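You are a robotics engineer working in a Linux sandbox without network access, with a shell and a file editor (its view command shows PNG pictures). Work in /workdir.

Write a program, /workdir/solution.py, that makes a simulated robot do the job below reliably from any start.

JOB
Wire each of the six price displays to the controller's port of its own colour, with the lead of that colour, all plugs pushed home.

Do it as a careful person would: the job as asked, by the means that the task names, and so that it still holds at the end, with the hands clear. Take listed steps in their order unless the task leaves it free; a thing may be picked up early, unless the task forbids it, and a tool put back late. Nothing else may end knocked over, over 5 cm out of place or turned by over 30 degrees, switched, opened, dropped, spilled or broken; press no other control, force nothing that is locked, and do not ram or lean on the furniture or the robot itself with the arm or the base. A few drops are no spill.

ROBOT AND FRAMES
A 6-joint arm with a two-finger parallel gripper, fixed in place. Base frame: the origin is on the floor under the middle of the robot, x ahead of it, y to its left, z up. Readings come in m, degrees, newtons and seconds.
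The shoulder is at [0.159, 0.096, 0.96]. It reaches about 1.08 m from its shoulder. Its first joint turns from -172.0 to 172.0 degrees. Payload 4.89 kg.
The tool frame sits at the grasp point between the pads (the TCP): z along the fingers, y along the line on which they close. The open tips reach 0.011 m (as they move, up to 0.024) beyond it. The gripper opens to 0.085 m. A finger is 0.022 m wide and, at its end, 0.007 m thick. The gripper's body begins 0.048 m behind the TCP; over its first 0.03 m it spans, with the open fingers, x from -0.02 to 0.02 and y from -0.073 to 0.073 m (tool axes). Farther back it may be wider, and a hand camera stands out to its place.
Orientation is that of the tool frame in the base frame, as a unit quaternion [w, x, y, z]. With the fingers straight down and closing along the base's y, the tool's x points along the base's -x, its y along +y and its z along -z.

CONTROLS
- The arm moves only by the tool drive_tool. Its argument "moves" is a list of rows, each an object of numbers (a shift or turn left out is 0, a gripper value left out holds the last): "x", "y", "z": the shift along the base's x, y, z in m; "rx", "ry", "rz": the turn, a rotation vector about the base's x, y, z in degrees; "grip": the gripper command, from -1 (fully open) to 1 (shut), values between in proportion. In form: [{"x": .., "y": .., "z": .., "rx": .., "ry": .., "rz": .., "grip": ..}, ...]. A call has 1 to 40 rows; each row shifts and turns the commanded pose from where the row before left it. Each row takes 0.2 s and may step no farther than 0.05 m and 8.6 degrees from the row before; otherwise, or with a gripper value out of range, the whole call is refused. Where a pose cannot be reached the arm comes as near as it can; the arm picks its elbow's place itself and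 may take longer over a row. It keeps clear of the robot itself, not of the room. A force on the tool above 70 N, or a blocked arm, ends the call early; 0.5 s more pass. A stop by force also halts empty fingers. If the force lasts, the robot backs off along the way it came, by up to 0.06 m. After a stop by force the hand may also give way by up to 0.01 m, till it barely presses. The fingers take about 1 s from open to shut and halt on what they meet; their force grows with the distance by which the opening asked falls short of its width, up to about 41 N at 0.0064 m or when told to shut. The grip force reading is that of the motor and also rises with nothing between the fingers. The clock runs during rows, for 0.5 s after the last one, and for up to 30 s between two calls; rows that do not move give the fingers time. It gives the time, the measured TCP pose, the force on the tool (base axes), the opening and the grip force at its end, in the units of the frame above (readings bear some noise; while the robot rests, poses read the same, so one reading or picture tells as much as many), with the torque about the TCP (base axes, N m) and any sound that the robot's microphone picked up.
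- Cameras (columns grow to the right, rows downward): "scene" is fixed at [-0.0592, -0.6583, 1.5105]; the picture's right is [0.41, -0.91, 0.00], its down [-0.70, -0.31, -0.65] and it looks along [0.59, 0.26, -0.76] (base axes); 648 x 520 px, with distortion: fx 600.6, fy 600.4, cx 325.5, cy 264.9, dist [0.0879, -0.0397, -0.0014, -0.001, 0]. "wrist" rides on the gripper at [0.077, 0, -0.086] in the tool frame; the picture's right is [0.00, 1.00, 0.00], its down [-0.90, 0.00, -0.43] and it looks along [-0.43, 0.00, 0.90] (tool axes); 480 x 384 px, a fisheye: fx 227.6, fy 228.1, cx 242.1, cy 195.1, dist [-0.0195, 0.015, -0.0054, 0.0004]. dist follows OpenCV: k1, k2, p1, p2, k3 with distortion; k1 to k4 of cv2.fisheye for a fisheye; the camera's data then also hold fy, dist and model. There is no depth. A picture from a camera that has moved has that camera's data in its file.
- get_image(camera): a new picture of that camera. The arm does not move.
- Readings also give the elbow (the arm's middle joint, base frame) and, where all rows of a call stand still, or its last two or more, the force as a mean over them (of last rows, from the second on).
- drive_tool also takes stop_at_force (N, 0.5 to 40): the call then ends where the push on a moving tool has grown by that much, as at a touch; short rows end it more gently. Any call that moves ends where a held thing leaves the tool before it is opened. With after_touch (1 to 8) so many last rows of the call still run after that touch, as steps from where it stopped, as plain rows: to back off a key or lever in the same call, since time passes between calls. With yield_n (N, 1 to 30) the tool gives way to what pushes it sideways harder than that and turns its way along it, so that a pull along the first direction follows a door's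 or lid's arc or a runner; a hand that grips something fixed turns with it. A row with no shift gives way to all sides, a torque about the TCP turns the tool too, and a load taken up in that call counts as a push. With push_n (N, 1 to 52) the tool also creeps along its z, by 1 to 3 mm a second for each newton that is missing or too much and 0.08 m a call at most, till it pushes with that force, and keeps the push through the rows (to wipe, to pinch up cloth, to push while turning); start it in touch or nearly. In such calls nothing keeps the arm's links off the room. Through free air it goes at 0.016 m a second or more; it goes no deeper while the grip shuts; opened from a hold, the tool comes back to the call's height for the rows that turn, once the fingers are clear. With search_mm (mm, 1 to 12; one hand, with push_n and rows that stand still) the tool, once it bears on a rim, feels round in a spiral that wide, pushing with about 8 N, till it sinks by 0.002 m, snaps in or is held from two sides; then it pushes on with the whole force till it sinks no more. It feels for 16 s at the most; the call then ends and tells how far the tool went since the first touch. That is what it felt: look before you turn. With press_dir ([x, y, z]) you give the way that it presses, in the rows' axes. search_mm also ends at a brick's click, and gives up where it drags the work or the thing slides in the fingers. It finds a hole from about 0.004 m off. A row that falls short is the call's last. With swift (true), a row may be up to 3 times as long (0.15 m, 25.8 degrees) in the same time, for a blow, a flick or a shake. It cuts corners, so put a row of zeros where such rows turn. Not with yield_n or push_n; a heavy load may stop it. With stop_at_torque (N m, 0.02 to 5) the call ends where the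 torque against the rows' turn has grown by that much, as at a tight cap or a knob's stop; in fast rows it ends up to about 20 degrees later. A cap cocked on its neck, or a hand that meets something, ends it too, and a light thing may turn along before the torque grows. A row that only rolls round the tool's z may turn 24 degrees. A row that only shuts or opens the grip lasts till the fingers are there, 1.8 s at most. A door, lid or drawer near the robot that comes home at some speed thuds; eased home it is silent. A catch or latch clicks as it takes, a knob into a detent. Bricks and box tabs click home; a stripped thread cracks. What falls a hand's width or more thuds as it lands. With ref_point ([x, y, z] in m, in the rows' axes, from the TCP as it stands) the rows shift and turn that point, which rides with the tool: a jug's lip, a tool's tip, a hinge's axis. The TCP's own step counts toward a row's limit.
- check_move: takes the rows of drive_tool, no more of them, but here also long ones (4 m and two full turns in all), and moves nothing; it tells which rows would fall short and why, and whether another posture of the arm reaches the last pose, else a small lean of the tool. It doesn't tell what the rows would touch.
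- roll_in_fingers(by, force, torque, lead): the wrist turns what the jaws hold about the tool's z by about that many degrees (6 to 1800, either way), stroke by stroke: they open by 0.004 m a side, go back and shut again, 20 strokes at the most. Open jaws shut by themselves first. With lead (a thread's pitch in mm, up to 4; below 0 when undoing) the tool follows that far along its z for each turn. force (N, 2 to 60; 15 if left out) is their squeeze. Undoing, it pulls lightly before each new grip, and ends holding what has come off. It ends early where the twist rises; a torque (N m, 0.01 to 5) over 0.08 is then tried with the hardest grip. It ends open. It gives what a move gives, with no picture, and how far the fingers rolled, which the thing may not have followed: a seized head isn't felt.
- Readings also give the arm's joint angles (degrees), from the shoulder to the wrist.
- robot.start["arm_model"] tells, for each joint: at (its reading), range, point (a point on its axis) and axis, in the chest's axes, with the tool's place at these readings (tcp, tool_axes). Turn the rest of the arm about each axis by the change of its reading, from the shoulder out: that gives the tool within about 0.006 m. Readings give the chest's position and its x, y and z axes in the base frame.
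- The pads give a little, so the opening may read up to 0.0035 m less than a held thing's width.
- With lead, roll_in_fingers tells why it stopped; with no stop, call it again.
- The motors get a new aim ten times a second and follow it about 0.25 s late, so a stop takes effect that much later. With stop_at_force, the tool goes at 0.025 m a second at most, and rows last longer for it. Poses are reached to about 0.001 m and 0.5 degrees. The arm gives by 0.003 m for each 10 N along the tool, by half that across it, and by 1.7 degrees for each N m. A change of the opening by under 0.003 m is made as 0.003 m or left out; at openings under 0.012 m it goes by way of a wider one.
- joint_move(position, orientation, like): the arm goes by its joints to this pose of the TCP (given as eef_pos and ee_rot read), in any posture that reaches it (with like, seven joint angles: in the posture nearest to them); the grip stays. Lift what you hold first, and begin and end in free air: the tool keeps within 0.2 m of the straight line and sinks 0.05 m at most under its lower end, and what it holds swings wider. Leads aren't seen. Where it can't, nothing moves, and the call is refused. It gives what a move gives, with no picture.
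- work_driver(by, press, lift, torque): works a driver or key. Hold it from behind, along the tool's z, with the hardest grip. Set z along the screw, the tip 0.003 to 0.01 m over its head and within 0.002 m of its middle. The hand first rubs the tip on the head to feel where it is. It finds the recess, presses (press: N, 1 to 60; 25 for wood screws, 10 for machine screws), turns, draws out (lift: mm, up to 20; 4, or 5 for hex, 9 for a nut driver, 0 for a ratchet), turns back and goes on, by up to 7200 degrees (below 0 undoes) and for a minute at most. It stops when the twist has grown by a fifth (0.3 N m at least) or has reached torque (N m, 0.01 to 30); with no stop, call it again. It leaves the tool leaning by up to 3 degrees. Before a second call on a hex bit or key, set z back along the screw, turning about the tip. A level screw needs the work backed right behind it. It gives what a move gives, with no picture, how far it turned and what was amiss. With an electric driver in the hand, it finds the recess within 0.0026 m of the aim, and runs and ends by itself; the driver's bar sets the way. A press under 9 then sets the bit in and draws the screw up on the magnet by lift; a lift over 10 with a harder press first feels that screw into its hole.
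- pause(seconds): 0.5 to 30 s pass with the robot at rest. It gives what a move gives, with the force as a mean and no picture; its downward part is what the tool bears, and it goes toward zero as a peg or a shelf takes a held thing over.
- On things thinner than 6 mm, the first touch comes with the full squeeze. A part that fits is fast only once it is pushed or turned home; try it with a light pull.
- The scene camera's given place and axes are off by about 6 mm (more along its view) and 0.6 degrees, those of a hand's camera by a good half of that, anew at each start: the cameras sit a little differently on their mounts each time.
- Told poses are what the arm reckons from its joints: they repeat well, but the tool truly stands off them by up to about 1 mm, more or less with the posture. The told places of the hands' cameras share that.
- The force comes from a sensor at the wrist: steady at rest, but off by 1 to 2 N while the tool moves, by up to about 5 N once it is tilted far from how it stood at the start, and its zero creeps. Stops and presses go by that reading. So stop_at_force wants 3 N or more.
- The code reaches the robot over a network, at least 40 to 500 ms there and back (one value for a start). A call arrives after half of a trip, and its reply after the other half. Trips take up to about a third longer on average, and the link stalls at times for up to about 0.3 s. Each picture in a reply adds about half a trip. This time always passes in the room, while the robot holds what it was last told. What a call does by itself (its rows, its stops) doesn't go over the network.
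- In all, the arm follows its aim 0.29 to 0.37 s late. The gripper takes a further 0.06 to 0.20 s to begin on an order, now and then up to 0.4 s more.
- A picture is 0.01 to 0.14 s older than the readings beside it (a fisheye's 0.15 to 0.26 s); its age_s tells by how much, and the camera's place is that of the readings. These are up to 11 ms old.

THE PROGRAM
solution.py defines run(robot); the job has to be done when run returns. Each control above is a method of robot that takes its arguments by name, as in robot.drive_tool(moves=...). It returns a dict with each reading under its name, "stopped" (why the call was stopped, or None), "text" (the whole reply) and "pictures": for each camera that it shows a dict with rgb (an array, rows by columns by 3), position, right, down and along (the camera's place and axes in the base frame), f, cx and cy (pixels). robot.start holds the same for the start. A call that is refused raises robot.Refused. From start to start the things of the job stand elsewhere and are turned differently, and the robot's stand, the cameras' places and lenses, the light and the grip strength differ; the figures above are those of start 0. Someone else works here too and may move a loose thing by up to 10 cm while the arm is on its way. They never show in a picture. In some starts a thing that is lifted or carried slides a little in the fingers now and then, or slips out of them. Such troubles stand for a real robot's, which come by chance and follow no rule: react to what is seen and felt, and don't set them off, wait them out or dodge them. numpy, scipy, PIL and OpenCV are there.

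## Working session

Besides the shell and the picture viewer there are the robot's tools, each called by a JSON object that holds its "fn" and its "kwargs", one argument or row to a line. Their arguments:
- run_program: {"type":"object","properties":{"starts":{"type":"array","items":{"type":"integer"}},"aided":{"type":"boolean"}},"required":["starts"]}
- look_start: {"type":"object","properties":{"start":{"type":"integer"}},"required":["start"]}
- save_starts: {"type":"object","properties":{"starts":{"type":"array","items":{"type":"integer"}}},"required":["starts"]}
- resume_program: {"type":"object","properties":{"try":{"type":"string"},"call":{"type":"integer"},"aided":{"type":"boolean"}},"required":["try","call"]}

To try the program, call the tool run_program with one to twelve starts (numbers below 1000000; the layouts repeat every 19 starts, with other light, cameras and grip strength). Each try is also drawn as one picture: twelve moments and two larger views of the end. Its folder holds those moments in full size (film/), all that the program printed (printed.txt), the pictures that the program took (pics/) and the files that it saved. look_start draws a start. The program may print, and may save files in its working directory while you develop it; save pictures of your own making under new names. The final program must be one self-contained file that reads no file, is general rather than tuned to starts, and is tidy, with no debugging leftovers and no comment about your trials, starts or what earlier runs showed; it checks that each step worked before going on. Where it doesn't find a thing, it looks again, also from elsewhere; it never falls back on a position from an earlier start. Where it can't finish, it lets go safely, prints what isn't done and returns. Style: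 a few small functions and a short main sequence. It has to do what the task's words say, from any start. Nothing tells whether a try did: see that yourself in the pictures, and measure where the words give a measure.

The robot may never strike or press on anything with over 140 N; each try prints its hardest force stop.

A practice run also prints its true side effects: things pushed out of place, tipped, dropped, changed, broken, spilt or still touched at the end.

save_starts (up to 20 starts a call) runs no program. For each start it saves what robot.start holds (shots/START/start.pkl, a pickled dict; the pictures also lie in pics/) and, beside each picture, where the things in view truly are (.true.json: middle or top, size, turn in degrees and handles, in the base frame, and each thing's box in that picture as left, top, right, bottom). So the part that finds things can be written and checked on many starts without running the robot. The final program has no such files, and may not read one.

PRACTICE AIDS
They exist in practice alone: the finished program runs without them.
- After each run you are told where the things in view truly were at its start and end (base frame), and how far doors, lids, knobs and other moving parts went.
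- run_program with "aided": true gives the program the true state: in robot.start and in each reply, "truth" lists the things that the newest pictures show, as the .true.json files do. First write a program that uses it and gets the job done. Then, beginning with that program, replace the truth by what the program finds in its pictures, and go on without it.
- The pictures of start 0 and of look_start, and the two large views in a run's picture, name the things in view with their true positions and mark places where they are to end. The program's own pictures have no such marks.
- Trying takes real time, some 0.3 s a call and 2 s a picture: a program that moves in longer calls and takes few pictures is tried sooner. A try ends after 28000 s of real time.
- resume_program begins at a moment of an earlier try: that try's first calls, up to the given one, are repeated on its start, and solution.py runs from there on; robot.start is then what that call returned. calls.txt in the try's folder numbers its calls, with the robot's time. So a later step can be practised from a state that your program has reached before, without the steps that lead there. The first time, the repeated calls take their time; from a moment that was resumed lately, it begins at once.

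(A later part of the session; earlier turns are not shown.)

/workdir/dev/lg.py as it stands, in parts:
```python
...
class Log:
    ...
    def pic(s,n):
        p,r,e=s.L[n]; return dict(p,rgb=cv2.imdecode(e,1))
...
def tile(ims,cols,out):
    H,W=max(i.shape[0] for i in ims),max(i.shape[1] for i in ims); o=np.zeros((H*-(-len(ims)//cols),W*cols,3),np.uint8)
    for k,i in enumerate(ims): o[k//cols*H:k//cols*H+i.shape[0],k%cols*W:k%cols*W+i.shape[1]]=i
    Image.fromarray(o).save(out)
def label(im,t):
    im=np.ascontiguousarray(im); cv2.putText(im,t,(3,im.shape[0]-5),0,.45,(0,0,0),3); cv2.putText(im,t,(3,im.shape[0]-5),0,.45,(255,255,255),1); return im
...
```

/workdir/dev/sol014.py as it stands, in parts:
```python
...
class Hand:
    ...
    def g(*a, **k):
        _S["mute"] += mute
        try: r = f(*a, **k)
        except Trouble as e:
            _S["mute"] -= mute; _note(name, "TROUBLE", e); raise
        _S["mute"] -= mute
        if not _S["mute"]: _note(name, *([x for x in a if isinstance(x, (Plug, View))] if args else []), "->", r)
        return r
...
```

```bash
cd /workdir && cat dev/main.py | sed -n 860,1125p; cat dev/tail.py
```

```text
        raise Trouble("the fingers came down on something")
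    hand.grip(0)


def let_go(hand):
    """Opens the fingers and lifts them clear, minding any cord that clings to them."""
    hand.grip(max(hand.opening + 0.007, 0.018))
    hand.move(hand.pos - 0.004 * AHEAD, stop_at_force=4)
    for _ in range(4):
        if hand.ease(hand.pos + hand.axes[:, 2] * max(SAFE - hand.pos[2], 0), stride=0.025):
            hand.grip(OPEN)
            if hand.ease(np.r_[hand.pos[:2], HIGH], stride=0.03):
                return
        hand.pull_limit += 1.5
    hand.move(np.r_[hand.pos[:2], HIGH])
    hand.grip(OPEN)


def tow(hand, table, plug, rng):
    """Draws the plug by its cord to where it lies free."""
    pos, att, end = plan_tow(hand, table, plug, rng)
    hand.grip(0.016)
    hand.travel(pos + 0.07 * UP, att)
    close_on(hand, pos, att)
    if not 0.001 < hand.opening < 0.005:
        raise Trouble("the fingers missed its cord")
    if hand.ease(pos + 0.014 * UP):
        hand.ease(end + 0.014 * UP, stride=0.008)
    hand.move(np.r_[hand.pos[:2], pos[2] + 0.005], step=0.005, stop_at_force=3.5)


def held_kind(hand):
    """The kind of plug that the fingers hold by its sides, told by their opening; or None."""
    return next((kind for kind, (low, high) in SQUEEZED.items() if low < hand.opening < high), None)


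def topple(hand, rng):
    """Leans the hand over, so that a flat plug that stood on its edge drops onto its face."""
    tip = hand.pos - TIP * hand.axes[:, 2] + 0.02 * UP
    for roll in rng.permutation((45, -45)):
        att = hand.att + (0, 0, roll)
        pos = tip + TIP * attitude(*att)[:, 2]
        if hand.fits(pos, att) and hand.ease(hand.pos + 0.02 * UP):
            upright = hand.pos, hand.att
            hand.ease(pos, att)
            hand.grip(0.02)
            hand.ease(upright[0] + 0.02 * UP, upright[1])
            return


def pick_up(hand, plug, rng):
    """Takes the plug by its sides, and gives its pose in the hand's frame."""
    pos, att = plug_grip(hand, plug, plug.view)
    hand.grip(WIDTH[plug.kind] + 0.007)
    hand.travel(pos + 0.05 * UP, att)
    view = hand.look()
    propped = crowding(view, plug)[1] > 10
    plug = fit_plug([plug.view, view], plug, (0.003, 0.003, 0.001 * propped, 6, 3 * propped, 0))
    grip = plug_grip(hand, plug, view)
    if grip is None:
        raise Trouble("from close by it doesn't lie free")
    close_on(hand, *grip)
    if 0.01 < hand.opening < SQUEEZED["round"][0]:
        topple(hand, rng)
        raise Trouble("it stood on its edge")
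    kind = held_kind(hand)
    if kind is None or (plug.colour, kind) in hand.wired:
        raise Trouble("the fingers don't hold it by its sides")
    return replace(plug, kind=kind, pos=(plug.pos - hand.pos) @ hand.axes * [1, 0, 1],
                   att=np.array([0, plug.att[1] - hand.att[1], 0]))


def see_held(hand, held):
    """The held plug's pose as the camera sees it. Its tilt shows poorly, so only a large change
    of that is believed."""
    if held_kind(hand) != held.kind:
        raise Trouble("it has slipped")
    view = View(hand.photo(), hand.frame, hand.mount).within(hand.pos, hand.axes)
    shifted = fit_plug([view], held, (0.004, 0.002, 0, 0, 0, 0))
    tilted = fit_plug([view], shifted, (0.004, 0.002, 0, 0, 8, 0))
    held = tilted if abs(tilted.att[1] - held.att[1]) > 8 else shifted
    if held.misfit > 0.35 or not -30 < held.att[1] < 2 or not -0.002 < held.pos[0] < 0.012:
        raise Trouble("it sits badly in the fingers")
    return held


def pose_for(hand, held, seat, offset):
    """The hand's pose that sets the held plug level, at this offset from its seat. Where the arm
    is too short for that, it leans to the side about a round plug."""
    for roll in (0, 10, 20, 30, -10, -20, -30, 0) if seat.kind == "round" else (0,):
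        att = np.array([0, -held.att[1], roll])
        pos = seat.pos - attitude(*att) @ held.pos
        if hand.reaches(pos + 0.02 * UP, att):
            break
    return pos + offset, att


def push(hand, held, dip=0, **options):
    """Pushes the held plug ahead while dipping its nose, and tells whether it snapped in."""
    turn = attitude(hand.frame[3])
    pin = turn @ hand.axes @ held.place((HALF_BODY + 0.006, 0, 0))
    row = dict(zip(("rx", "ry"), (np.sign(dip) * turn[:2, 1]).tolist()))
    hand.drive([row] * 4, push_n=22, press_dir=turn[:, 0].tolist(), ref_point=pin.tolist(), **options)
    return "snap" in str(hand.reply.get("heard"))


def push_home(hand, held):
    """Feels for the hole and pushes, rocking the plug if it jams. Tells whether it snapped in."""
    if push(hand, held, search_mm=5):
        return True
    entered = (hand.pos + hand.axes @ held.pos)[0] > -HALF_BODY - PIN + 0.0005
    return entered and any(push(hand, held, dip) for dip in (1, 1, -1, -1, -1, -1, -1))


def carry(hand, pos, att=None):
    if not hand.ease(pos, att, 0.015):
        raise Trouble("its cord is caught")


def plug_in(hand, held, seat):
    """Carries the held plug to its socket, nose up so that other cords slide off its own, and
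    pushes it home."""
    carry(hand, hand.pos + hand.axes @ (-0.012, 0, 0.007))
    lifted, nose_up = np.r_[hand.pos[:2], 0.05], np.array([hand.att[0], 30, 0])
    carry(hand, lifted, nose_up if hand.fits(lifted, nose_up) else None)
    for _ in range(2):
        pos, att = pose_for(hand, held, seat, (-0.1, 0, 0.025))
        carry(hand, pos, (0, 30, att[2]))
        held = see_held(hand, held)
        carry(hand, *pose_for(hand, held, seat, (-0.019, 0, 0.02)))
        carry(hand, *pose_for(hand, held, seat, (-PIN - 0.005, 0, 0)))
        if push_home(hand, held):
            hand.wired[seat.name] = seat
            return
        hand.move(hand.pos - 0.02 * AHEAD, step=0.005)
    raise Trouble("it doesn't go in")


def put_down(hand, table, plug):
    """Lays what the fingers hold on a free spot near by."""
    if hand.opening < 0.002 or hand.reply["finger_force"] < 10 or hand.pos[2] < 0:
        return
    costs = np.linalg.norm(table.cells - hand.pos, axis=-1) - 4 * free_room(table, plug)
    costs[~inside(table.cells[..., :2], PLUG_ZONE)] = 9
    grip = plan_grip(hand, table.cells.reshape(-1, 3)[costs.argmin()], [0], 0.003)
    if grip:
        hand.ease(np.r_[grip[0][:2], max(hand.pos[2], 0.03)], grip[1], 0.015)
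    hand.move(np.r_[hand.pos[:2], TABLE + TIP + 0.004], step=0.005, stop_at_force=3.5)


def inspect(hand):
    """Looks at the wired plugs, forgets those that are gone and gives those that aren't home."""
    seats, hand.wired, hand.heard = hand.wired, {}, ""
    views = look_along(hand, 0.04, (0.275, 0.165, 0.055, -0.055, -0.165, -0.275), 0.135)
    proud = []
    for seat in seats.values():
        nearest = sorted(views, key=lambda view: abs(view.pos[1] - seat.pos[1]))[:2]
        plug = fit_plug(nearest, seat, (0.003, 0.001, 0, 5, 0, 0), blur=0.6)
        if plug.misfit < 0.6:
            hand.wired[seat.name] = seat
            if plug.pos[0] < seat.pos[0] - 0.0004 or abs(plug.att[0]) > 5:
                proud.append(plug)
    return proud


def press_again(hand, plug):
    """Takes hold of a plug that stands out of its socket, and pushes it home."""
    seat = hand.wired[plug.name]
    held = replace(seat, pos=np.array([0.002, 0, -0.016]), att=np.array([0, -5, 0]))
    pos, att = pose_for(hand, held, seat, (min(plug.pos[0] - seat.pos[0], 0), 0, 0))
    hand.grip(WIDTH[plug.kind] + 0.009)
    hand.travel(pos + (-0.03, 0, HIGH - 0.03), att)
    close_on(hand, pos, att)
    if held_kind(hand) != plug.kind:
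        raise Trouble("the fingers don't hold it by its sides")
    push(hand, held)


def attempt(hand, plug, step):
    """Does the step and lets go, whether or not it worked; tells which."""
    try:
        step()
        return True
    except Trouble as trouble:
        print(*plug.name, "plug:", trouble)
        return False
    finally:
        let_go(hand)


def check_sockets(hand):
    """Sees to it that the wired plugs are home; gives those that wouldn't go."""
    proud = inspect(hand)
    for _ in range(3):
        for plug in proud:
            hand.pull_limit = GENTLE + 1
            attempt(hand, plug, lambda: press_again(hand, plug))
        proud = proud and inspect(hand)
    return proud


def next_plug(hand, table, seats):
    """The plug to wire next: that of a lead begun, or else of the best lead the one that lies
    free and needn't be carried across its twin."""
    todo = {colour for colour, kind in seats if (colour, kind) not in hand.wired}
    begun = todo & {colour for colour, _ in hand.wired}
    plugs = [plug for colour in sorted(begun or todo)
             for plug in loose_plugs(table, colour, hand.wired)]
    if not plugs:
        raise Trouble("no plug is in sight")
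    colour = next_lead(table, plugs, seats)
    pair = [plug for plug in plugs if plug.colour == colour]

    def drawbacks(plug):
        low, high = sorted((plug.pos[1], seats[plug.name].pos[1]))
        return (plug_grip(hand, plug, plug.view) is None, plug.misfit > 0.55,
                any(low < twin.pos[1] < high for twin in pair), plug.kind)

    return min(pair, key=drawbacks)


def wire(hand, table, plug, seats, rng):
    held = pick_up(hand, plug, rng)
    try:
        plug_in(hand, held, seats[held.name])
    except Trouble:
        put_down(hand, table, plug)
        raise


def wire_all(hand, seats):
    """Wires plug after plug. One that can't be taken is first drawn into the open, and one that
    keeps snagging is pulled a little harder each time."""
    rng, snags, failed = np.random.default_rng(0), Counter(), np.zeros(3)
    hand.grip(OPEN)
    for _ in range(48):
        table = survey(hand)
        plug = next_plug(hand, table, seats)
        hand.pull_limit, hand.snagged = GENTLE + min(snags[plug.name], 7), False
        if np.linalg.norm(plug.pos - failed) < 0.005 or not plug_grip(hand, plug, plug.view):
            failed = np.zeros(3)
            attempt(hand, plug, lambda: tow(hand, table, plug, rng))
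        elif not attempt(hand, plug, lambda: wire(hand, table, plug, seats, rng)):
            failed = plug.pos
        snags[plug.name] += hand.snagged
        if "pop" in hand.heard or hand.pull_limit > GENTLE + 1 or len(hand.wired) == len(seats):
            check_sockets(hand)
        if len(hand.wired) == len(seats):
            return


def run(robot):
    hand = Hand(robot)
    try:
        seats = measure_rail(hand)
        wire_all(hand, seats)
        survey(hand)
    except Trouble as trouble:
        print("Stopped:", trouble)
    todo = [name for name in product(COLOURS, WIDTH) if name not in hand.wired]
    if todo:
        print("Not plugged in:", ", ".join(f"{colour} {kind} plug" for colour, kind in todo))


# ---- development logging
import pickle as _pk, traceback as _tb
_L = []; _S = {"hand": None, "calls": 0, "pic": 0, "mute": 0}
def _fmt(v):
    if isinstance(v, Plug): return f"<{v.colour[0]}{v.kind[0]} {np.round(v.pos*1000,1).tolist()} {np.round(v.att,1).tolist()} m{v.misfit:.2f}>"
    if isinstance(v, np.ndarray): return str(np.round(v*(1000 if v.size and abs(v).max()<.9 else 1),1).tolist())
    if isinstance(v, (list, tuple)): return "("+" ".join(_fmt(x) for x in v)+")"
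    if isinstance(v, dict): return "{"+" ".join(_fmt(x) for x in v.values())+"}"
    if isinstance(v, (float, np.floating)): return f"{v:.3g}"
    if isinstance(v, View): return f"V{v.picture.get('n')}"
    if isinstance(v, (Hand, Table)): return ""
    return str(v)
def _note(*a):
    with open("log.txt", "a") as f: print(f"{_S['calls']}|{_S['hand'].reply['t']:.0f}", *[_fmt(x) for x in a], file=f)
def _wrapf(name, args=False, mute=False):
    if name not in globals(): return
    f = globals()[name]
    def g(*a, **k):
        _S["mute"] += mute
        try: r = f(*a, **k)
        except Trouble as e:
            _S["mute"] -= mute; _note(name, "TROUBLE", e); raise
        _S["mute"] -= mute
        if not _S["mute"]: _note(name, *([x for x in a if isinstance(x, (Plug, View))] if args else []), "->", r)
        return r
    globals()[name] = g
class _Robot:
    def __init__(s, r): s.r = r; s.start = r.start; s.Refused = r.Refused
    def drive_tool(s, **k):
        _S["calls"] += 1; r = s.r.drive_tool(**k); h = _S["hand"]; h.reply = r
        grip = k["moves"][0].get("grip"); _S.setdefault("pulls", []).append(np.linalg.norm(h.force - h.idle_force))
        if r["stopped"] or r.get("heard") or "push_n" in k or grip == 1:
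            _note("   drive", "search" if "search_mm" in k else "push" if "push_n" in k else "", h.pos, np.round(h.att,1).tolist(), "F", np.round(np.array(r["force"]) @ attitude(h.frame[3]),1).tolist(), "open", r["opening"]*1000, r.get("heard") or "", (r["stopped"] or "")[16:50])
        return r
    def get_image(s, **k):
        _S["calls"] += 1; r = s.r.get_image(**k); h = _S["hand"]
        p = r["pictures"][k["camera"]]; p["n"] = _S["calls"]
        _L.append(({a: b for a, b in p.items() if a != "rgb"}, {a: h.reply[a] for a in ("eef_pos", "ee_rot", "opening", "joint angles")}, cv2.imencode(".png", p["rgb"])[1]))
        return r
_init = Hand.__init__
def _i(s, r): _init(s, r); _S["hand"] = s
Hand.__init__ = _i
for _n in ("survey", "next_plug", "plan_tow", "see_held"): _wrapf(_n, mute=True)
for _n in ("pick_up", "fit_plug", "inspect", "press_again", "topple", "push_home", "tow", "plug_in", "put_down"): _wrapf(_n)
_insp = inspect
def inspect(hand):
    r = _insp(hand); _note("WIRED", " ".join(c[0] + k[0] for c, k in hand.wired)); return r
_ease = Hand.ease
def _e(s, pos, att=None, stride=0.01):
    _S["pulls"] = []; r = _ease(s, pos, att, stride); _note("   ease", "ok" if r else "CAUGHT", s.pos, f"lim{s.pull_limit}", " ".join(f"{x:.1f}" for x in _S["pulls"])); return r
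Hand.ease = _e
for _n in ("crowding",): _wrapf(_n)
_run = run
def run(robot):
    try: _run(_Robot(robot))
    except Exception: print(_tb.format_exc()[-900:])
    h = _S["hand"]; _note("end"); _pk.dump((h.frame, h.mount, h.base, _L), open("log.pkl", "wb"))
```

```bash
cd /workdir && ls runs | tail -20; python3 dev/brief.py 016_7 | head -30; head -80 runs/016_7/log.txt | cut -c1-220
```

```text
008_start2
009_start0
010_start0
011_start0
012_start0
013_start0
013_start2
013_start3
013_start9
014_start0
014_start2
014_start3
014_start9
015_start0
016_start1
016_start10
016_start11
016_start12
016_start7
016_start8
== 016_start7 
30 br(-101,-2,13) m.03 stop g11.5 C@42[-116.0,-4.6,-3.4]2.1 !its cord is caught
60 rf(-128,202,29) m.04 g16.1 C@72[-141.1,193.7,-4.2]2.4 !its cord is caught
90 rf(-138,196,29) m.03 g16.1 C@104[-151.7,188.1,22.3]3.3 !its cord is caught
126 br(-113,-4,14) m.03 g11.5 C@140[-128.5,-8.5,22.9]3.9 !its cord is caught rf
216 inspect  n=1
224 rr(-101,160,78) m.04 g11.3 C@244[-108.5,202.8,47.1]2.4 !its cord is caught
268 rr(-107,202,64) m.03 g11.5 !s badly in the fingers
313 rr(-118,249,51) m.03 g11.5 !s badly in the fingers
355 rr(-127,249,41) m.03 g11.5 !s badly in the fingers
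396 rr(-126,249,40) m.03 TOW(-157,217)>(-195,171) stop g3.2
433 rr(-175,225,76) m.03 g11.5 C@454[-134.2,270.1,46.6]3.3 !its cord is caught
476 rr(-137,253,56) m.03 g11.5 !s badly in the fingers
521 inspect  n=1
529 rr(-110,252,46) m.03 g11.5 !s badly in the fingers
575 inspect  n=1
583 rr(-115,253,47) m.03 g11.5 !s badly in the fingers
629 inspect  n=1
637 rr(-116,252,47) m.04 TOW(-147,203)>(-179,164) stop g2.8
676 inspect  n=1
684 rr(-151,214,50) m.03 g11.5 !s badly in the fingers
733 inspect  n=1
741 rr(-128,249,38) m.03 g11.3 !s badly in the fingers
786 inspect  n=1
794 rr(-112,250,40) m.04 g11.5 !s badly in the fingers
839 inspect  n=1
847 rr(-119,251,46) m.03 g11.5 !s badly in the fingers
892 inspect  n=1
900 rr(-129,249,38) m.03 g11.3 !s badly in the fingers
945 inspect  n=1head: cannot open 'runs/016_7/log.txt' for reading: No such file or directory
```

```bash
cd /workdir && sed -n 20,110p runs/016_start7/log.txt | cut -c1-200; cat dev/lg.py; cat dev/brief.py
```

```text
60|99 crowding -> (0 0)
60|99 crowding -> (0 0)
63|109 crowding -> (0 0)
63|109 fit_plug -> <rf [-127.7, 201.9, -30.0] [29.5, 0.0, 0.0] m0.04>
63|109 crowding -> (0 0)
66|114    ease ok [-130.8, 201.0, 4.8] lim2.0 0.6 0.3
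68|118    drive  [-130.3, 199.6, -10.0] (29.4 5.2 0.2) F (-0.5 -0.2 -0.3) open 16.1  
68|118 pick_up -> <rf [1.6, 0.0, -20.2] [0.0, -5.2, 0.0] m0.04>
69|119    ease ok [-141.3, 193.8, -3.9] lim2.0 1.5
72|125    ease CAUGHT [-141.1, 193.7, -4.2] lim2.0 2.0 2.4 0.7
72|125 plug_in TROUBLE its cord is caught
72|125 put_down -> None
77|133    ease ok [-151.4, 190.2, 69.5] lim2.0 1.3 0.4 0.6
82|143    ease ok [-151.4, 190.2, 160.3] lim2.0 0.2 0.7 0.9 0.5
90|153 survey -> 
90|153 next_plug -> <rf [-137.9, 196.0, -30.0] [28.7, 0.0, 0.0] m0.03>
90|153 crowding -> (0 0)
90|153 crowding -> (0 0)
93|164 crowding -> (0 0)
93|164 fit_plug -> <rf [-137.7, 195.9, -30.0] [27.9, 0.0, 0.0] m0.03>
93|164 crowding -> (0 0)
96|170    ease ok [-140.1, 195.4, 5.0] lim3.0 0.6 0.4
98|173    drive  [-140.7, 193.9, -9.8] (27.7 5 -0.2) F (-0.2 -0.2 -0.8) open 16.1  
98|173 pick_up -> <rf [1.8, 0.0, -20.4] [0.0, -5.0, 0.0] m0.03>
99|175    ease ok [-151.5, 188.3, -4.0] lim3.0 1.1
104|184    ease CAUGHT [-151.7, 188.1, 22.3] lim3.0 1.5 2.4 2.5 3.3 1.4
104|184 plug_in TROUBLE its cord is caught
106|187    ease ok [-165.0, 187.9, 30.3] lim3.0 1.5 0.9
107|190 put_down -> None
113|200    ease ok [-176.5, 187.9, 69.6] lim3.0 0.7 0.7 0.6 0.6
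118|209    ease ok [-176.4, 187.3, 160.1] lim3.0 0.5 0.3 0.8 0.9
126|218 survey -> 
126|218 next_plug -> <br [-113.4, -4.1, -30.0] [13.6, 0.0, 0.0] m0.03>
126|218 crowding -> (0 5)
126|218 crowding -> (0 5)
129|229 crowding -> (0 6.01)
129|229 fit_plug -> <br [-113.0, -4.1, -30.0] [13.6, 0.0, 0.0] m0.03>
129|229 crowding -> (0 4.96)
132|234    ease ok [-116.0, -4.6, 4.6] lim3.0 0.5 0.8
134|238    drive  [-115.5, -4.5, -9.9] (13.5 5.2 0.3) F (-0.4 -0.2 -0.2) open 11.5  
134|238 pick_up -> <br [0.8, -0.0, -20.2] [0.0, -5.2, 0.0] m0.03>
135|240    ease ok [-128.0, -7.7, -4.0] lim3.0 1.2
140|248    ease CAUGHT [-128.5, -8.5, 22.9] lim3.0 1.8 2.4 2.4 3.9 1.3
140|248 plug_in TROUBLE its cord is caught
142|251    ease ok [-117.2, 2.0, 29.3] lim3.0 2.1 0.6
143|254 put_down -> None
149|264    ease ok [-128.3, 1.1, 69.7] lim3.0 0.4 0.9 0.9 0.4
154|274    ease ok [-127.9, 1.4, 160.5] lim3.0 0.5 0.4 0.3 0.4
162|284 survey -> 
162|284 next_plug -> <rf [-157.8, 189.5, -30.0] [10.5, 0.0, 0.0] m0.03>
162|284 crowding -> (0 0)
162|284 crowding -> (0 0)
165|295 crowding -> (0 0)
165|295 fit_plug -> <rf [-157.4, 190.0, -30.0] [9.7, 0.0, 0.0] m0.03>
165|295 crowding -> (0 0)
168|301    ease ok [-160.9, 189.5, 4.3] lim4.0 0.4 0.6
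170|304    drive  [-159.6, 189.2, -10.0] (9.8 5.2 0) F (-0.1 -0.5 0.3) open 16.1  
170|304 pick_up -> <rf [0.5, 0.0, -20.1] [0.0, -5.2, 0.0] m0.03>
171|306    ease ok [-172.0, 187.0, -4.8] lim4.0 0.5
175|312    ease ok [-172.1, 187.1, 50.7] lim4.0 1.5 2.4 2.5 3.1
185|329    ease ok [-116.3, 51.3, 45.2] lim4.0 2.8 2.5 2.6 2.8 2.5 2.2 2.2 1.9 2.0 2.4
186|329 see_held -> <rf [2.0, 0.4, -20.2] [0.0, -5.2, 0.0] m0.21>
192|339    ease ok [-36.7, 50.4, 39.7] lim4.0 1.7 1.2 0.7 0.2 0.4 0.6
194|342    ease ok [-32.1, 50.5, 20.7] lim4.0 1.2 0.5
195|347    drive search [-16.5, 51.0, 20.8] (-0 4 -0.1) F (-2.4 -0.6 -1) open 16.1 snap : it sank and bears again, or is h
195|347 push_home -> True
195|347 plug_in -> None
199|354    ease ok [-23.2, 50.6, 70.1] lim4.0 1.4 0.6
204|364    ease ok [-23.0, 51.4, 160.2] lim4.0 0.7 0.5 0.8 0.7
216|376 fit_plug -> <rf [-13.5, 51.1, 0.0] [0.4, 0.0, 0.0] m0.03>
216|376 inspect -> ()
216|376 WIRED rf
224|386 survey -> 
224|386 next_plug -> <rr [-100.7, 159.7, -30.0] [78.3, 0.0, 0.0] m0.04>
224|386 crowding -> (0 0)
224|386 crowding -> (0 0)
227|393 crowding -> (0 0)
227|393 fit_plug -> <rr [-100.2, 159.8, -30.0] [78.2, 0.0, 0.0] m0.03>
227|393 crowding -> (0 0)
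230|399    ease ok [-101.0, 156.6, 4.5] lim2.0 0.4 0.5
232|402    drive  [-100.8, 156.6, -10.2] (78.2 5 -0.3) F (0 -0.3 0.7) open 11.3  
232|402 pick_up -> <rr [1.6, 0.0, -20.0] [0.0, -5.0, 0.0] m0.03>
233|404    ease ok [-103.6, 144.2, -4.1] lim2.0 1.5
237|410    ease ok [-103.5, 144.0, 49.4] lim2.0 1.0 1.6 1.4 1.1
244|422    ease CAUGHT [-108.5, 202.8, 47.1] lim2.0 1.6 1.5 1.6 1.5 1.5 2.4 1.6
244|422 plug_in TROUBLE its cord is caught
248|429    ease ok [-122.0, 203.6, 47.3] lim2.0 1.4 1.0 1.3 0.1
249|432 put_down -> None
255|442    ease ok [-131.8, 203.9, 69.3] lim2.0 0.4 0.2 0.5 0.7
260|452    ease ok [-131.6, 203.3, 159.8] lim2.0 0.5 0.3 0.4 0.2
268|461 survey -> 
import sys,pickle,re,glob; sys.path.insert(0,'dev')
from main import *
from PIL import Image
np.set_printoptions(precision=3,suppress=True,linewidth=200)
class Fake:
    def __init__(s,base): s.start={"chest position":base,"arm_model":{"point":[np.zeros(3)]}}
class Log:
    def __init__(s,d):
        s.dir=d if d.startswith('runs') else glob.glob(f'runs/*{d.split("_")[0]}_start{d.split("_")[1]}')[0]
        s.frame,s.mount,s.base,L=pickle.load(open(s.dir+'/log.pkl','rb'))[:4]
        s.L={p['n']:(p,r,e) for p,r,e in L}; s.lines=open(s.dir+'/log.txt').read().split('\n')
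    def pic(s,n):
        p,r,e=s.L[n]; return dict(p,rgb=cv2.imdecode(e,1))
    def hand(s,n):
        h=Hand(Fake(s.base)); h.frame,h.mount,h.reply=s.frame,s.mount,dict(s.L[n][1],force=np.zeros(3)); h.photo=lambda:s.pic(n); return h
    def view(s,n): return s.hand(n).look()
    def mosaic(s,ns,res=.002,x=(-.33,.05),y=(-.42,.42)):
        xs,ys=np.arange(x[1],x[0],-res),np.arange(y[1],y[0],-res); G=grid(xs,ys,[TABLE+.004]).reshape(len(xs),len(ys),3)
        best=np.full(G.shape[:2],9.); out=np.zeros(G.shape,np.uint8)
        for n in ns:
            v=View(s.pic(n),s.frame,s.mount); uv=v.project(G); d=np.linalg.norm((G-v.pos)[...,:2],axis=-1)+5*((uv[...,1]<1)|(uv[...,1]>290)|(np.linalg.norm(uv-v.centre,axis=-1)>235))
            m=(d<best)&(d<5); out[m]=v.sample(v.picture['rgb'],G)[m]; best=np.minimum(best,d)
        return out
def tile(ims,cols,out):
    H,W=max(i.shape[0] for i in ims),max(i.shape[1] for i in ims); o=np.zeros((H*-(-len(ims)//cols),W*cols,3),np.uint8)
    for k,i in enumerate(ims): o[k//cols*H:k//cols*H+i.shape[0],k%cols*W:k%cols*W+i.shape[1]]=i
    Image.fromarray(o).save(out)
def label(im,t):
    im=np.ascontiguousarray(im); cv2.putText(im,t,(3,im.shape[0]-5),0,.45,(0,0,0),3); cv2.putText(im,t,(3,im.shape[0]-5),0,.45,(255,255,255),1); return im
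def outline(im,v,pl,k=1,col=(255,255,255)):
    for part in pl.parts(): cv2.polylines(im,[cv2.convexHull(((v.project(part)+.5)*k*8-4).astype(np.int32))],True,col,1,cv2.LINE_AA,3)
def parse(t):
    m=re.search(r'<(\w)(\w) \[(.*?)\] \[(.*?)\] m(.*?)>',t); c=[c for c in COLOURS if c[0]==m[1]][0]
    return Plug(c,'flat' if m[2]=='f' else 'round',np.array(eval(m[3]))/1000,np.array(eval(m[4])),float(m[5]))
if __name__=='__main__':
    ims=[]
    for d in sys.argv[2:]:
        g=Log(d); N=sorted(g.L); k=0
        for i,l in enumerate(g.lines):
            if ' survey ->' in l:
                n=int(l.split('|')[0]); k+=1
                if k<=int(sys.argv[1]): ims.append(label(g.mosaic([m for m in N if m<=n][-4:],.0018,(-.3,.03),(-.39,.39)),f'{d} {n} '+(re.search(r'<(\w\w)',g.lines[i+1]) or ['',''])[1]))
    tile(ims,3,'v/a.png')
import sys,re,glob
A=sys.argv[1:]; ALL='-a' in A; A=[a for a in A if a!='-a']
D=[x for d in A for x in sorted(glob.glob(f'runs/{d.split("_")[0]}_start{d.split("_")[1] if "_" in d else "*"}'))]
for d in D:
    out=''; last=''
    for l in open(d+'/log.txt'):
        n=l.split('|')[0]; num=lambda:[float(x) for x in re.findall(r'-?\d+\.\d+',l.split('->')[1])]
        if 'next_plug ->' in l:
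            m=re.search(r'<(\w\w) \[(.*?), (.*?), .*?\] \[(.*?),.* m(.*)>',l)
            out+=f"\n{n} {m[1]}({float(m[2]):.0f},{float(m[3]):.0f},{float(m[4]):.0f}) m{m[5].lstrip('0')}" if m else '\n'+l.strip()
        elif 'plan_tow ->' in l: v=num(); out+=f" TOW({v[0]:.0f},{v[1]:.0f})>({v[6]:.0f},{v[7]:.0f})"
        elif 'TROUBLE' in l:
            if 'TROUBLE' not in last: out+=' !'+l.split('TROUBLE')[1].strip()[-22:]
        elif 'CAUGHT' in l: out+=f" C@{n}"+re.search(r'\[.*?\]',l)[0].replace(' ','')+l.split()[-2]
        elif ' drive ' in l:
            k=l.split()[2]; o=re.search(r'open (\S+)\s*(.*)',l); snd=[w for w in('snap','pop','thud','click','crack') if w in o[2]]
            if k in('search','push'): out+=' '+k[0].upper()
            elif o[2].strip() and not snd: out+=" stop" if 'changed' in o[2] or 'force on' in o[2] else f" stop[{o[2][:30]}]"
            elif not snd: out+=f" g{o[1]}"
            out+=''.join(f' {w.upper()}@{n}' if w!='snap' else '+' for w in snd)
        elif 'see_held ->' in l: v=num(); out+=f" h({v[0]:.0f},{v[1]:.1f},{v[4]:.0f})"
        elif 'inspect ->' in l: out+=f'\n{n} inspect '+' '.join(f'{a}{float(b)+14:.1f}/{c}' for a,b,c in re.findall(r'<(\w\w) \[(.*?),.*?\] \[(.*?),',l))
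        elif 'WIRED' in l: out+=f' n={len(l.split())-2}'
        elif ' end' in l: out+=f"\nend {l.split()[0]}"
        last=l
    if not ALL: out=re.sub(r'\n\d+ (\w\w)\([^\n]*?\) m\S+ (?:stop )?g\S+ h\(\S+\) S\+(?=\n)',r' \1',out)
    print('==',d[5:],out)
```

```bash
cd /workdir && grep -n "see_held" runs/016_start7/log.txt | head -5; grep -n "see_held" runs/014_start2/log.txt | head -5; cat > dev/t6.py <<'E'
import sys; sys.path.insert(0,'dev')
from lg import *
ims=[]
for a in sys.argv[1:]:
    d,ns=a.split(':'); g=Log(d)
    for n in ns.split(','):
        n=int(n); im=g.pic(n)['rgb']; ims.append(label(cv2.resize(im[170:330,160:320],None,fx=3,fy=3,interpolation=cv2.INTER_CUBIC),f'{d} {n}'))
tile(ims,3,'v/a.png')
E
python3 dev/t6.py 016_7:$(grep see_held runs/016_start7/log.txt | head -3 | cut -d'|' -f1 | paste -sd,) 014_2:$(grep see_held runs/014_start2/log.txt | head -3 | cut -d'|' -f1 | paste -sd,)
```

```text
81:186|329 see_held -> <rf [2.0, 0.4, -20.2] [0.0, -5.2, 0.0] m0.21>
123:289|497 see_held TROUBLE it sits badly in the fingers
142:331|567 see_held TROUBLE it sits badly in the fingers
161:373|638 see_held TROUBLE it sits badly in the fingers
209:494|844 see_held TROUBLE it sits badly in the fingers
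32:88|146 see_held -> <bf [2.1, 0.4, -20.8] [0.0, -5.2, 0.0] m0.08>
69:171|292 see_held -> <br [1.9, 0.4, -20.0] [0.0, -4.9, 0.0] m0.06>
90:221|378 see_held -> <rf [1.8, 0.6, -20.1] [0.0, -4.8, 0.0] m0.08>
111:274|469 see_held -> <rr [0.7, 0.0, -20.6] [0.0, -4.9, 0.0] m0.05>
165:406|695 see_held -> <rr [1.4, -0.1, -23.0] [0.0, -5.2, 0.0] m0.07>
```

View /workdir/v/a.png

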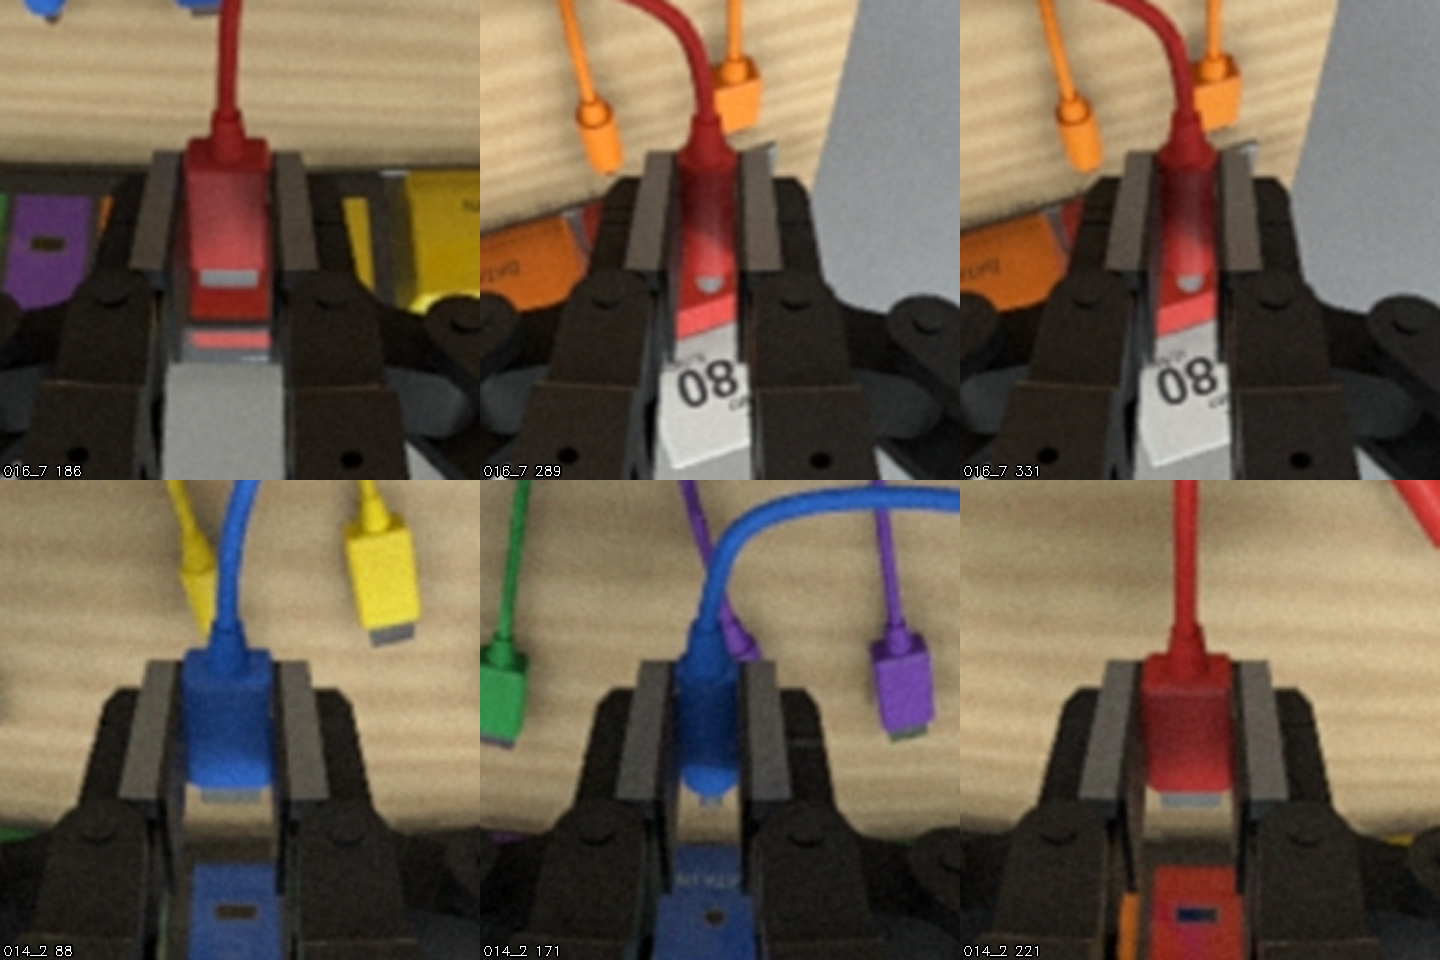

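```bash
cd /workdir && grep -n "def plug_in" -A18 dev/sol014.py; grep -n "def ease" -A20 dev/sol014.py; cat dev/ed.py; python3 dev/brief.py 014 | cut -c1-200
```

```text
970:def plug_in(hand, held, seat):
971-    """Carries the held plug to its socket and pushes it home."""
972-    carry(hand, hand.pos + hand.axes @ (-0.012, 0, 0.007))
973-    carry(hand, np.r_[hand.pos[:2], 0.05])
974-    for _ in range(2):
975-        carry(hand, *pose_for(hand, held, seat, (-0.1, 0, 0.025)))
976-        held = see_held(hand, held)
977-        carry(hand, *pose_for(hand, held, seat, (-0.019, 0, 0.02)))
978-        carry(hand, *pose_for(hand, held, seat, (-PIN - 0.005, 0, 0)))
979-        if push_home(hand, held):
980-            hand.wired[seat.name] = seat
981-            return
982-        hand.move(hand.pos - 0.02 * AHEAD, step=0.005)
983-    raise Trouble("it doesn't go in")
984-
985-
986-def put_down(hand, table, plug):
987-    """Lays what the fingers hold on a free spot near by."""
988-    if hand.opening < 0.002 or hand.reply["finger_force"] < 10 or hand.pos[2] < 0:
515:    def ease(self, pos, att=None, stride=0.01):
516-        """Goes to the pose stride by stride, and tells whether it got there. Where a cord begins
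517-        to pull, it goes back two strides instead."""
518-        start, goal = np.r_[self.pos, self.att], np.r_[pos, self.att if att is None else att]
519-        count = int(max(np.linalg.norm((goal - start)[:3]) / stride, abs(goal - start)[3:].max() / 15))
520-        poses = np.linspace(start, goal, count + 2)
521-        for k, pose in enumerate(poses[1:]):
522-            self.move(pose[:3], pose[3:], stop_at_force=self.pull_limit + 2.5)
523-            if self.reply["stopped"] or np.linalg.norm(self.force - self.idle_force) > self.pull_limit:
524-                self.move(*np.split(poses[max(k - 1, 0)], 2), step=0.005)
525-                return False
526-        return np.linalg.norm(pos - self.pos) < 0.003
527-
528-    def travel(self, pos, att):
529-        """Goes to a pose over the things on the table, rising first if it has to."""
530-        if self.pos[2] < SAFE - 0.025:
531-            self.move(np.r_[self.pos[:2], SAFE])
532-        self.move(pos, att)
533-
534-    def grip(self, opening):
535-        self.drive([{"grip": float(np.clip(1 - 2 * opening / OPEN, -1, 1))}])
class Ed:
    def __init__(s,p='dev/main.py'): s.p=p; s.s=open(p).read()
    def rep(s,a,b,new):
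        i=s.s.index(a); j=s.s.index(b,i) if b else len(s.s); s.s=s.s[:i]+new+s.s[j:]
    def sub(s,a,b):
        assert s.s.count(a)==1,(a,s.s.count(a)); s.s=s.s.replace(a,b)
    def save(s):
        open(s.p,'w').write(s.s); open('solution.py','w').write(open('dev/main.py').read()+open('dev/tail.py').read())
== 014_start0 
30 pf(-58,-72,-20) m.04 g15.8 C@40[-61.8,-70.6,-9.7]1.5 !its cord is caught
58 pf(-59,-73,-21) m.04 TOW(-147,-61)>(-265,-40) g2.3 C@76[-193.6,-52.4,3.3]1.6
95 pf(-106,-65,-22) m.04 stop !came down on something
120 pf(-106,-65,-22) m.04 TOW(-164,-54)>(-262,-37) g2.3 pf pr
260 rf(-124,149,-33) m.06 g15.8 h(1,-0.7,-6) C@284[-117.3,51.3,47.3]1.6 !its cord is caught of
359 or(-62,175,44) m.05 g11.2 C@378[-98.8,199.2,46.2]1.8 !its cord is caught C@380[-98.1,198.7,45.6]1.7 C@384[-98.8,198.5,-6.8]1.7
401 or(-82,208,49) m.05 g11.6 C@419[-105.1,209.4,47.2]1.6 !its cord is caught C@421[-105.3,209.8,46.7]1.7 C@433[-113.5,210.2,114.7]2.1 or rf
532 rr(-115,91,-28) m.11 TOW(-187,124)>(-300,189) g2.3 C@551[-233.0,151.4,3.7]2.1
570 rr(-162,127,-20) m.11 TOW(-208,145)>(-293,216) g2.6 C@582[-209.4,145.8,2.7]1.9
601 rr(-162,128,-20) m.11 TOW(-204,145)>(-299,200) g2.6 C@613[-204.4,144.8,2.8]2.2
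632 rr(-165,128,-23) m.07 TOW(-207,145)>(-291,216) g2.6 C@644[-207.4,145.7,3.5]2.5
663 rr(-166,129,-25) m.08 TOW(-198,143)>(-285,193) g2.6 C@676[-206.6,148.7,2.7]3.1
695 rr(-169,135,-17) m.11 TOW(-203,146)>(-279,211) g2.6 C@707[-202.5,146.8,3.1]3.5
726 rr(-171,135,-18) m.10 TOW(-204,148)>(-290,198) g2.6 C@738[-205.8,149.7,3.1]4.9
757 rr(-171,135,-20) m.09 TOW(-224,150)>(-301,195) g2.6 C@769[-224.9,150.7,3.5]5.0
788 rr(-172,137,-17) m.06 TOW(-206,148)>(-284,193) g2.6 C@800[-207.0,147.9,3.3]4.7
819 rr(-174,138,-18) m.05 TOW(-228,149)>(-297,207) g2.6 rr
914 br(-339,151,-98) m.26 !by it doesn't lie free C@921[-337.9,153.0,43.2]1.9
936 br(-339,151,-98) m.26 TOW(-288,198)>(-184,258) stop g2.6
980 bf(-89,206,-17) m.06 g15.8 stop C@990[-90.8,206.8,-3.9]2.3 !its cord is caught
1008 bf(-90,206,-10) m.08 TOW(-174,220)>(-282,239) g2.3 C@1028[-235.4,231.0,3.0]1.6 bf
1108 br(-32,-485,-4) m.59 TOW(-66,-483)>(-131,-305) stop C@1114[-66.3,-483.1,38.9]1.6 !came down on something
1130 br(-97,90,-26) m1.00 TOW(-166,108)>(-225,118) g2 br
1230 yf(-111,-36,60) m.04 g15.8 C@1252[-116.8,39.7,47.3]1.7 !its cord is caught yf
1319 yr(-92,-73,86) m.06 g11.6 C@1339[-98.9,-28.4,49.9]1.8 !its cord is caught stop C@1348[-106.6,-34.8,-6.6]2.3
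1365 yr(-88,-31,28) m.04 g11.6 C@1392[-114.2,121.3,45.2]1.9 !its cord is caught C@1395[-113.8,121.1,45.9]1.5 stop C@1406[-121.6,122.0,93.2]1.7
1419 yr(-115,124,53) m.04 g11.6 C@1430[-125.1,113.0,-0.7]1.8 !its cord is caught C@1434[-125.5,113.0,-0.5]1.5
end 1451|2597
== 014_start2 
30 bf(-67,43,-5) m.04 g15.9 C@42[-82.2,45.6,-4.2]1.9 !its cord is caught C@53[-89.8,45.7,114.8]1.5 bf
114 br(-69,-8,22) m.03 g11.1 C@125[-83.2,-13.7,-3.6]1.5 !its cord is caught br rf
247 rr(-109,122,89) m.03 g11.5 h(1,0.0,-5) C@277[-116.3,291.9,45.2]1.9 !its cord is caught C@279[-116.6,292.3,45.8]1.7 C@283[-116.7,292.6,-5.7]1.7
300 rr(-118,305,42) m.04 g11.5 C@317[-125.9,293.1,47.8]1.6 !its cord is caught C@323[-123.2,299.4,-3.6]2.2 C@332[-131.7,297.9,152.8]1.6
343 rr(-117,302,37) m.04 TOW(-150,257)>(-220,136) stop g3 C@364[-185.3,196.4,3.3]1.8 C@369[-186.4,196.4,-4.9]1.6
386 rr(-155,244,48) m.03 g11.5 h(1,-0.1,-5) S P P P P+ stop C@422[-11.4,290.1,26.6]4.3 stop C@424[-11.4,289.8,25.8]2.3
440 of(-45,204,-38) m.04 g15.9 C@451[-56.0,213.0,-3.5]1.6 !its cord is caught
469 of(-54,211,-39) m.03 g15.9 C@494[-98.8,88.7,46.7]2.4 !its cord is caught C@497[-99.1,88.5,47.0]2.2
516 of(-93,87,-26) m.04 g15.9 C@534[-111.1,67.8,47.6]1.9 !its cord is caught stop C@536[-112.1,68.2,47.8]2.8
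555 of(-105,65,-36) m.06 g15.9 C@571[-116.6,74.2,49.6]2.3 !its cord is caught stop C@586[-123.8,83.0,115.1]2.5
598 of(-107,82,-27) m.04 g15.9 C@616[-119.4,61.0,47.7]3.3 !its cord is caught
637 of(-109,83,-19) m.04 TOW(-161,102)>(-240,88) stop g3 of
722 or(-145,135,5) m.04 TOW(-192,113)>(-244,83) g3
758 or(-220,131,80) m.03 g11.1 h(1,0.4,-5) S+ C@800[-23.8,223.7,70.5]1.6 yf
864 yr(-98,-87,-40) m.04 g11.5 h(1,0.3,-5) S+ C@911[-23.9,149.9,70.2]1.7
925 gf(-71,-288,-15) m.04 g15.9 h(2,0.3,-5) C@961[-76.5,-51.3,42.7]1.8 !its cord is caught gf
1023 gr(-84,-325,-50) m.05 g11.5 C@1034[-93.6,-313.6,-4.3]1.7 !its cord is caught C@1037[-93.4,-313.5,-3.7]1.5
1054 gr(-93,-317,-54) m.05 C@1060[-94.2,-314.2,39.9]1.9 !came down on something C@1066[-102.8,-314.4,69.2]1.6
1080 gr(-93,-317,-53) m.06 TOW(-114,-289)>(-146,-250) stop g3 C@1108[-153.1,-250.5,115.1]1.6 gr
1168 pr(-85,-194,-47) m.05 C@1175[-87.8,-192.5,43.4]1.5 !came down on something
1191 pr(-86,-194,-45) m.05 TOW(-241,-109)>(-311,-69) stop g3.3 C@1221[-318.3,-67.9,69.9]1.5
1235 pf(-140,-130,-29) m.09 TOW(-245,-63)>(-315,58) g2.2 pf
1329 pr(-193,-99,-45) m.03 g11.5 h(2,0.1,-5) S+ C@1372[-14.9,-298.6,22.7]1.9
1392 inspect rr-0.6/3.4 n=12 g11.1 P stop C@1403[-15.6,293.2,13.9]0.8
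1423 inspect  n=12
end 1431|2449
== 014_start3  pf
80 pr(-99,-189,-8) m.03 g11.3 C@97[-114.3,-200.5,49.9]1.5 !its cord is caught C@108[-128.2,-181.3,69.5]1.5
122 pr(-107,-190,-7) m.03 stop !came down on something
147 pr(-105,-193,-10) m.03 TOW(-167,-176)>(-305,-151) stop g2.9 pr
245 bf(-39,87,-3) m.04 g16.1 C@259[-54.6,88.5,22.8]1.9 !its cord is caught C@261[-55.2,88.0,23.0]1.7 C@272[-62.8,88.5,93.5]1.6 bf
338 br(-59,42,18) m.03 g11.5 h(3,0.6,-5) C@378[-37.3,-225.0,41.0]1.5 !its cord is caught stop C@394[-95.7,-219.9,115.2]1.7
406 br(-91,-212,-58) m.03 stop !came down on something C@422[-100.8,-209.8,69.8]1.7
436 br(-91,-212,-58) m.03 TOW(-113,-158)>(-127,-120) g2.4
469 br(-101,-172,-55) m.03 g11.5 C@487[-112.9,-184.6,48.9]2.1 !its cord is caught C@496[-119.4,-175.4,13.2]2.0 br of or
659 rf(-62,170,6) m.05 g16.1 C@675[-77.1,167.7,50.4]1.8 !its cord is caught C@680[-87.8,163.2,-7.5]1.6
697 rf(-83,164,10) m.05 g16.1 C@709[-96.0,161.3,-3.6]1.8 !its cord is caught
727 rf(-93,162,11) m.08 g16.1 C@738[-107.7,160.4,-3.5]1.9 !its cord is caught C@742[-108.1,160.1,-4.5]1.5 rf
807 rr(-70,121,62) m.04 g11.5 C@834[-108.7,257.1,46.5]1.7 !its cord is caught C@840[-122.8,257.3,-7.7]1.6
857 rr(-121,257,52) m.03 g11.5 h(2,0.5,-5) C@880[-89.8,297.9,43.3]1.5 !its cord is caught C@891[-110.6,298.9,69.7]1.7
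905 rr(-96,302,39) m.06 g11.5 C@918[-107.6,291.8,9.6]1.8 !its cord is caught C@922[-112.1,291.8,16.9]1.8 C@926[-112.7,292.3,-7.7]1.6 rr
986 gr(-162,-236,-58) m.05 g11.5 C@996[-164.3,-234.0,-9.5]1.8 !its cord is caught
1014 gr(-162,-236,-58) m.05 TOW(-180,-206)>(-216,-146) g2.9 C@1023[-180.4,-206.3,-10.6]1.8
1042 gr(-163,-236,-61) m.05 g11.5 C@1056[-170.7,-222.0,22.9]1.5 !its cord is caught C@1062[-179.3,-221.4,27.3]2.0
1081 yf(-110,0,2) m.04 g16.1 C@1094[-124.9,0.6,9.5]1.7 !its cord is caught
1115 yf(-135,2,-2) m.04 g16.1 h(1,0.8,-5) S+ C@1149[-19.6,84.2,35.6]1.5
1164 yr(-110,-44,-31) m.04 g11.3 C@1175[-121.3,-37.0,-5.1]1.9 !its cord is caught C@1180[-123.0,-37.1,13.6]1.7
1196 yr(-118,-38,-35) m.04 g11.3 h(3,0.8,-5) C@1225[-117.3,150.2,43.9]1.8 !its cord is caught
1246 yr(-89,167,44) m.08 g11.3 h(2,0.6,-5) C@1268[-91.0,150.1,43.1]1.9 !its cord is caught
1288 yr(-89,162,35) m.04 g11.3 h(2,1.1,-5) S P P P P P P P+ gr
1385 gf(-110,-232,-80) m.52 TOW(-142,-87)>(-156,-8) g2.4 C@1413[-162.6,-7.2,69.6]1.6
1427 gf(-94,-100,-3) m.03 C@1433[-96.7,-99.6,42.7]1.6 !came down on something C@1437[-96.7,-99.6,42.5]1.6
1452 gf(-94,-100,-3) m.03 TOW(-149,-100)>(-239,-100) stop g2.9 C@1462[-148.9,-100.0,-10.5]1.7 gf
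1529 inspect  n=12
end 1537|2639
== 014_start9  yf
79 yr(-97,-77,-38) m.04 g11.5 C@97[-109.4,-38.8,49.5]1.6 !its cord is caught C@99[-108.9,-38.5,49.9]1.6 C@108[-117.5,-39.0,70.0]1.6 yr
175 gf(-55,-256,13) m.04 g16 h(1,-0.4,-5) C@212[-35.7,-51.0,39.1]1.7 !its cord is caught gf
277 gr(-50,-290,-43) m.12 g11.5 C@293[-61.4,-278.0,50.0]1.5 !its cord is caught
315 gr(-83,-278,-49) m.05 g11.5 h(2,-0.8,-5) C@341[-103.9,-149.3,44.6]1.5 !its cord is caught C@346[-113.4,-171.6,44.2]1.6 stop C@351[-112.4,-171.5,0.9]1.8
368 gr(-112,-188,-48) m.04 stop g10.5 C@378[-114.5,-186.3,-3.6]1.6 !it stood on its edge
396 gr(-112,-188,-49) m.04 TOW(-196,-83)>(-220,55) g2.7
442 gr(-194,-41,-89) m.06 g11.5 C@464[-147.6,-101.0,46.6]2.5 !its cord is caught gr
531 pf(-82,-131,-10) m.04 stop g16 C@542[-97.8,-128.0,-2.3]1.6 !its cord is caught C@545[-98.0,-128.8,-2.3]1.6 of or
662 br(-74,103,-23) m.19 stop !came down on something
687 br(-73,104,-22) m.15 TOW(-251,122)>(-300,130) g2.7 pf
770 pr(-83,-177,-20) m.03 g11.5 C@787[-100.6,-185.2,49.7]1.7 !its cord is caught C@796[-118.8,-185.4,31.4]1.5
811 pr(-99,-196,-29) m.04 g11.5 C@833[-115.6,-270.8,46.4]1.9 !its cord is caught C@838[-128.6,-272.2,-2.5]1.6
855 pr(-122,-275,-40) m.03 g11.5 C@871[-134.6,-264.5,49.2]1.5 !its cord is caught C@874[-134.6,-264.5,49.0]1.6
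893 pr(-132,-268,-41) m.04 g11.5 C@911[-130.4,-277.9,47.4]2.1 !its cord is caught C@922[-150.1,-278.2,69.8]2.3 pr
979 br(-144,67,-30) m.03 g11.5 C@1009[-130.0,-124.6,46.5]1.8 !its cord is caught C@1012[-129.9,-124.1,46.1]1.6 C@1024[-136.9,-124.8,114.8]1.5
1036 br(-128,-131,-50) m.08 g11.5 h(2,-0.9,-5) S P P P P P P+
1090 bf(-136,45,54) m.03 g16 C@1113[-123.4,-58.6,46.1]1.8 !its cord is caught C@1115[-123.3,-58.3,45.8]1.6 C@1121[-125.2,-58.6,12.4]1.7 bf
1179 rf(-152,159,10) m.06 TOW(-226,148)>(-315,163) g2.5 rf
1272 rr(-145,118,9) m.13 TOW(-184,46)>(-211,-29) g2.7
1311 rr(-211,71,80) m.03 g11.5 C@1335[-170.8,162.8,47.4]1.5 !its cord is caught C@1339[-176.4,169.0,47.8]2.2 C@1344[-176.5,168.4,-7.6]1.6 rr
1416 inspect  n=12
end 1424|2318
```

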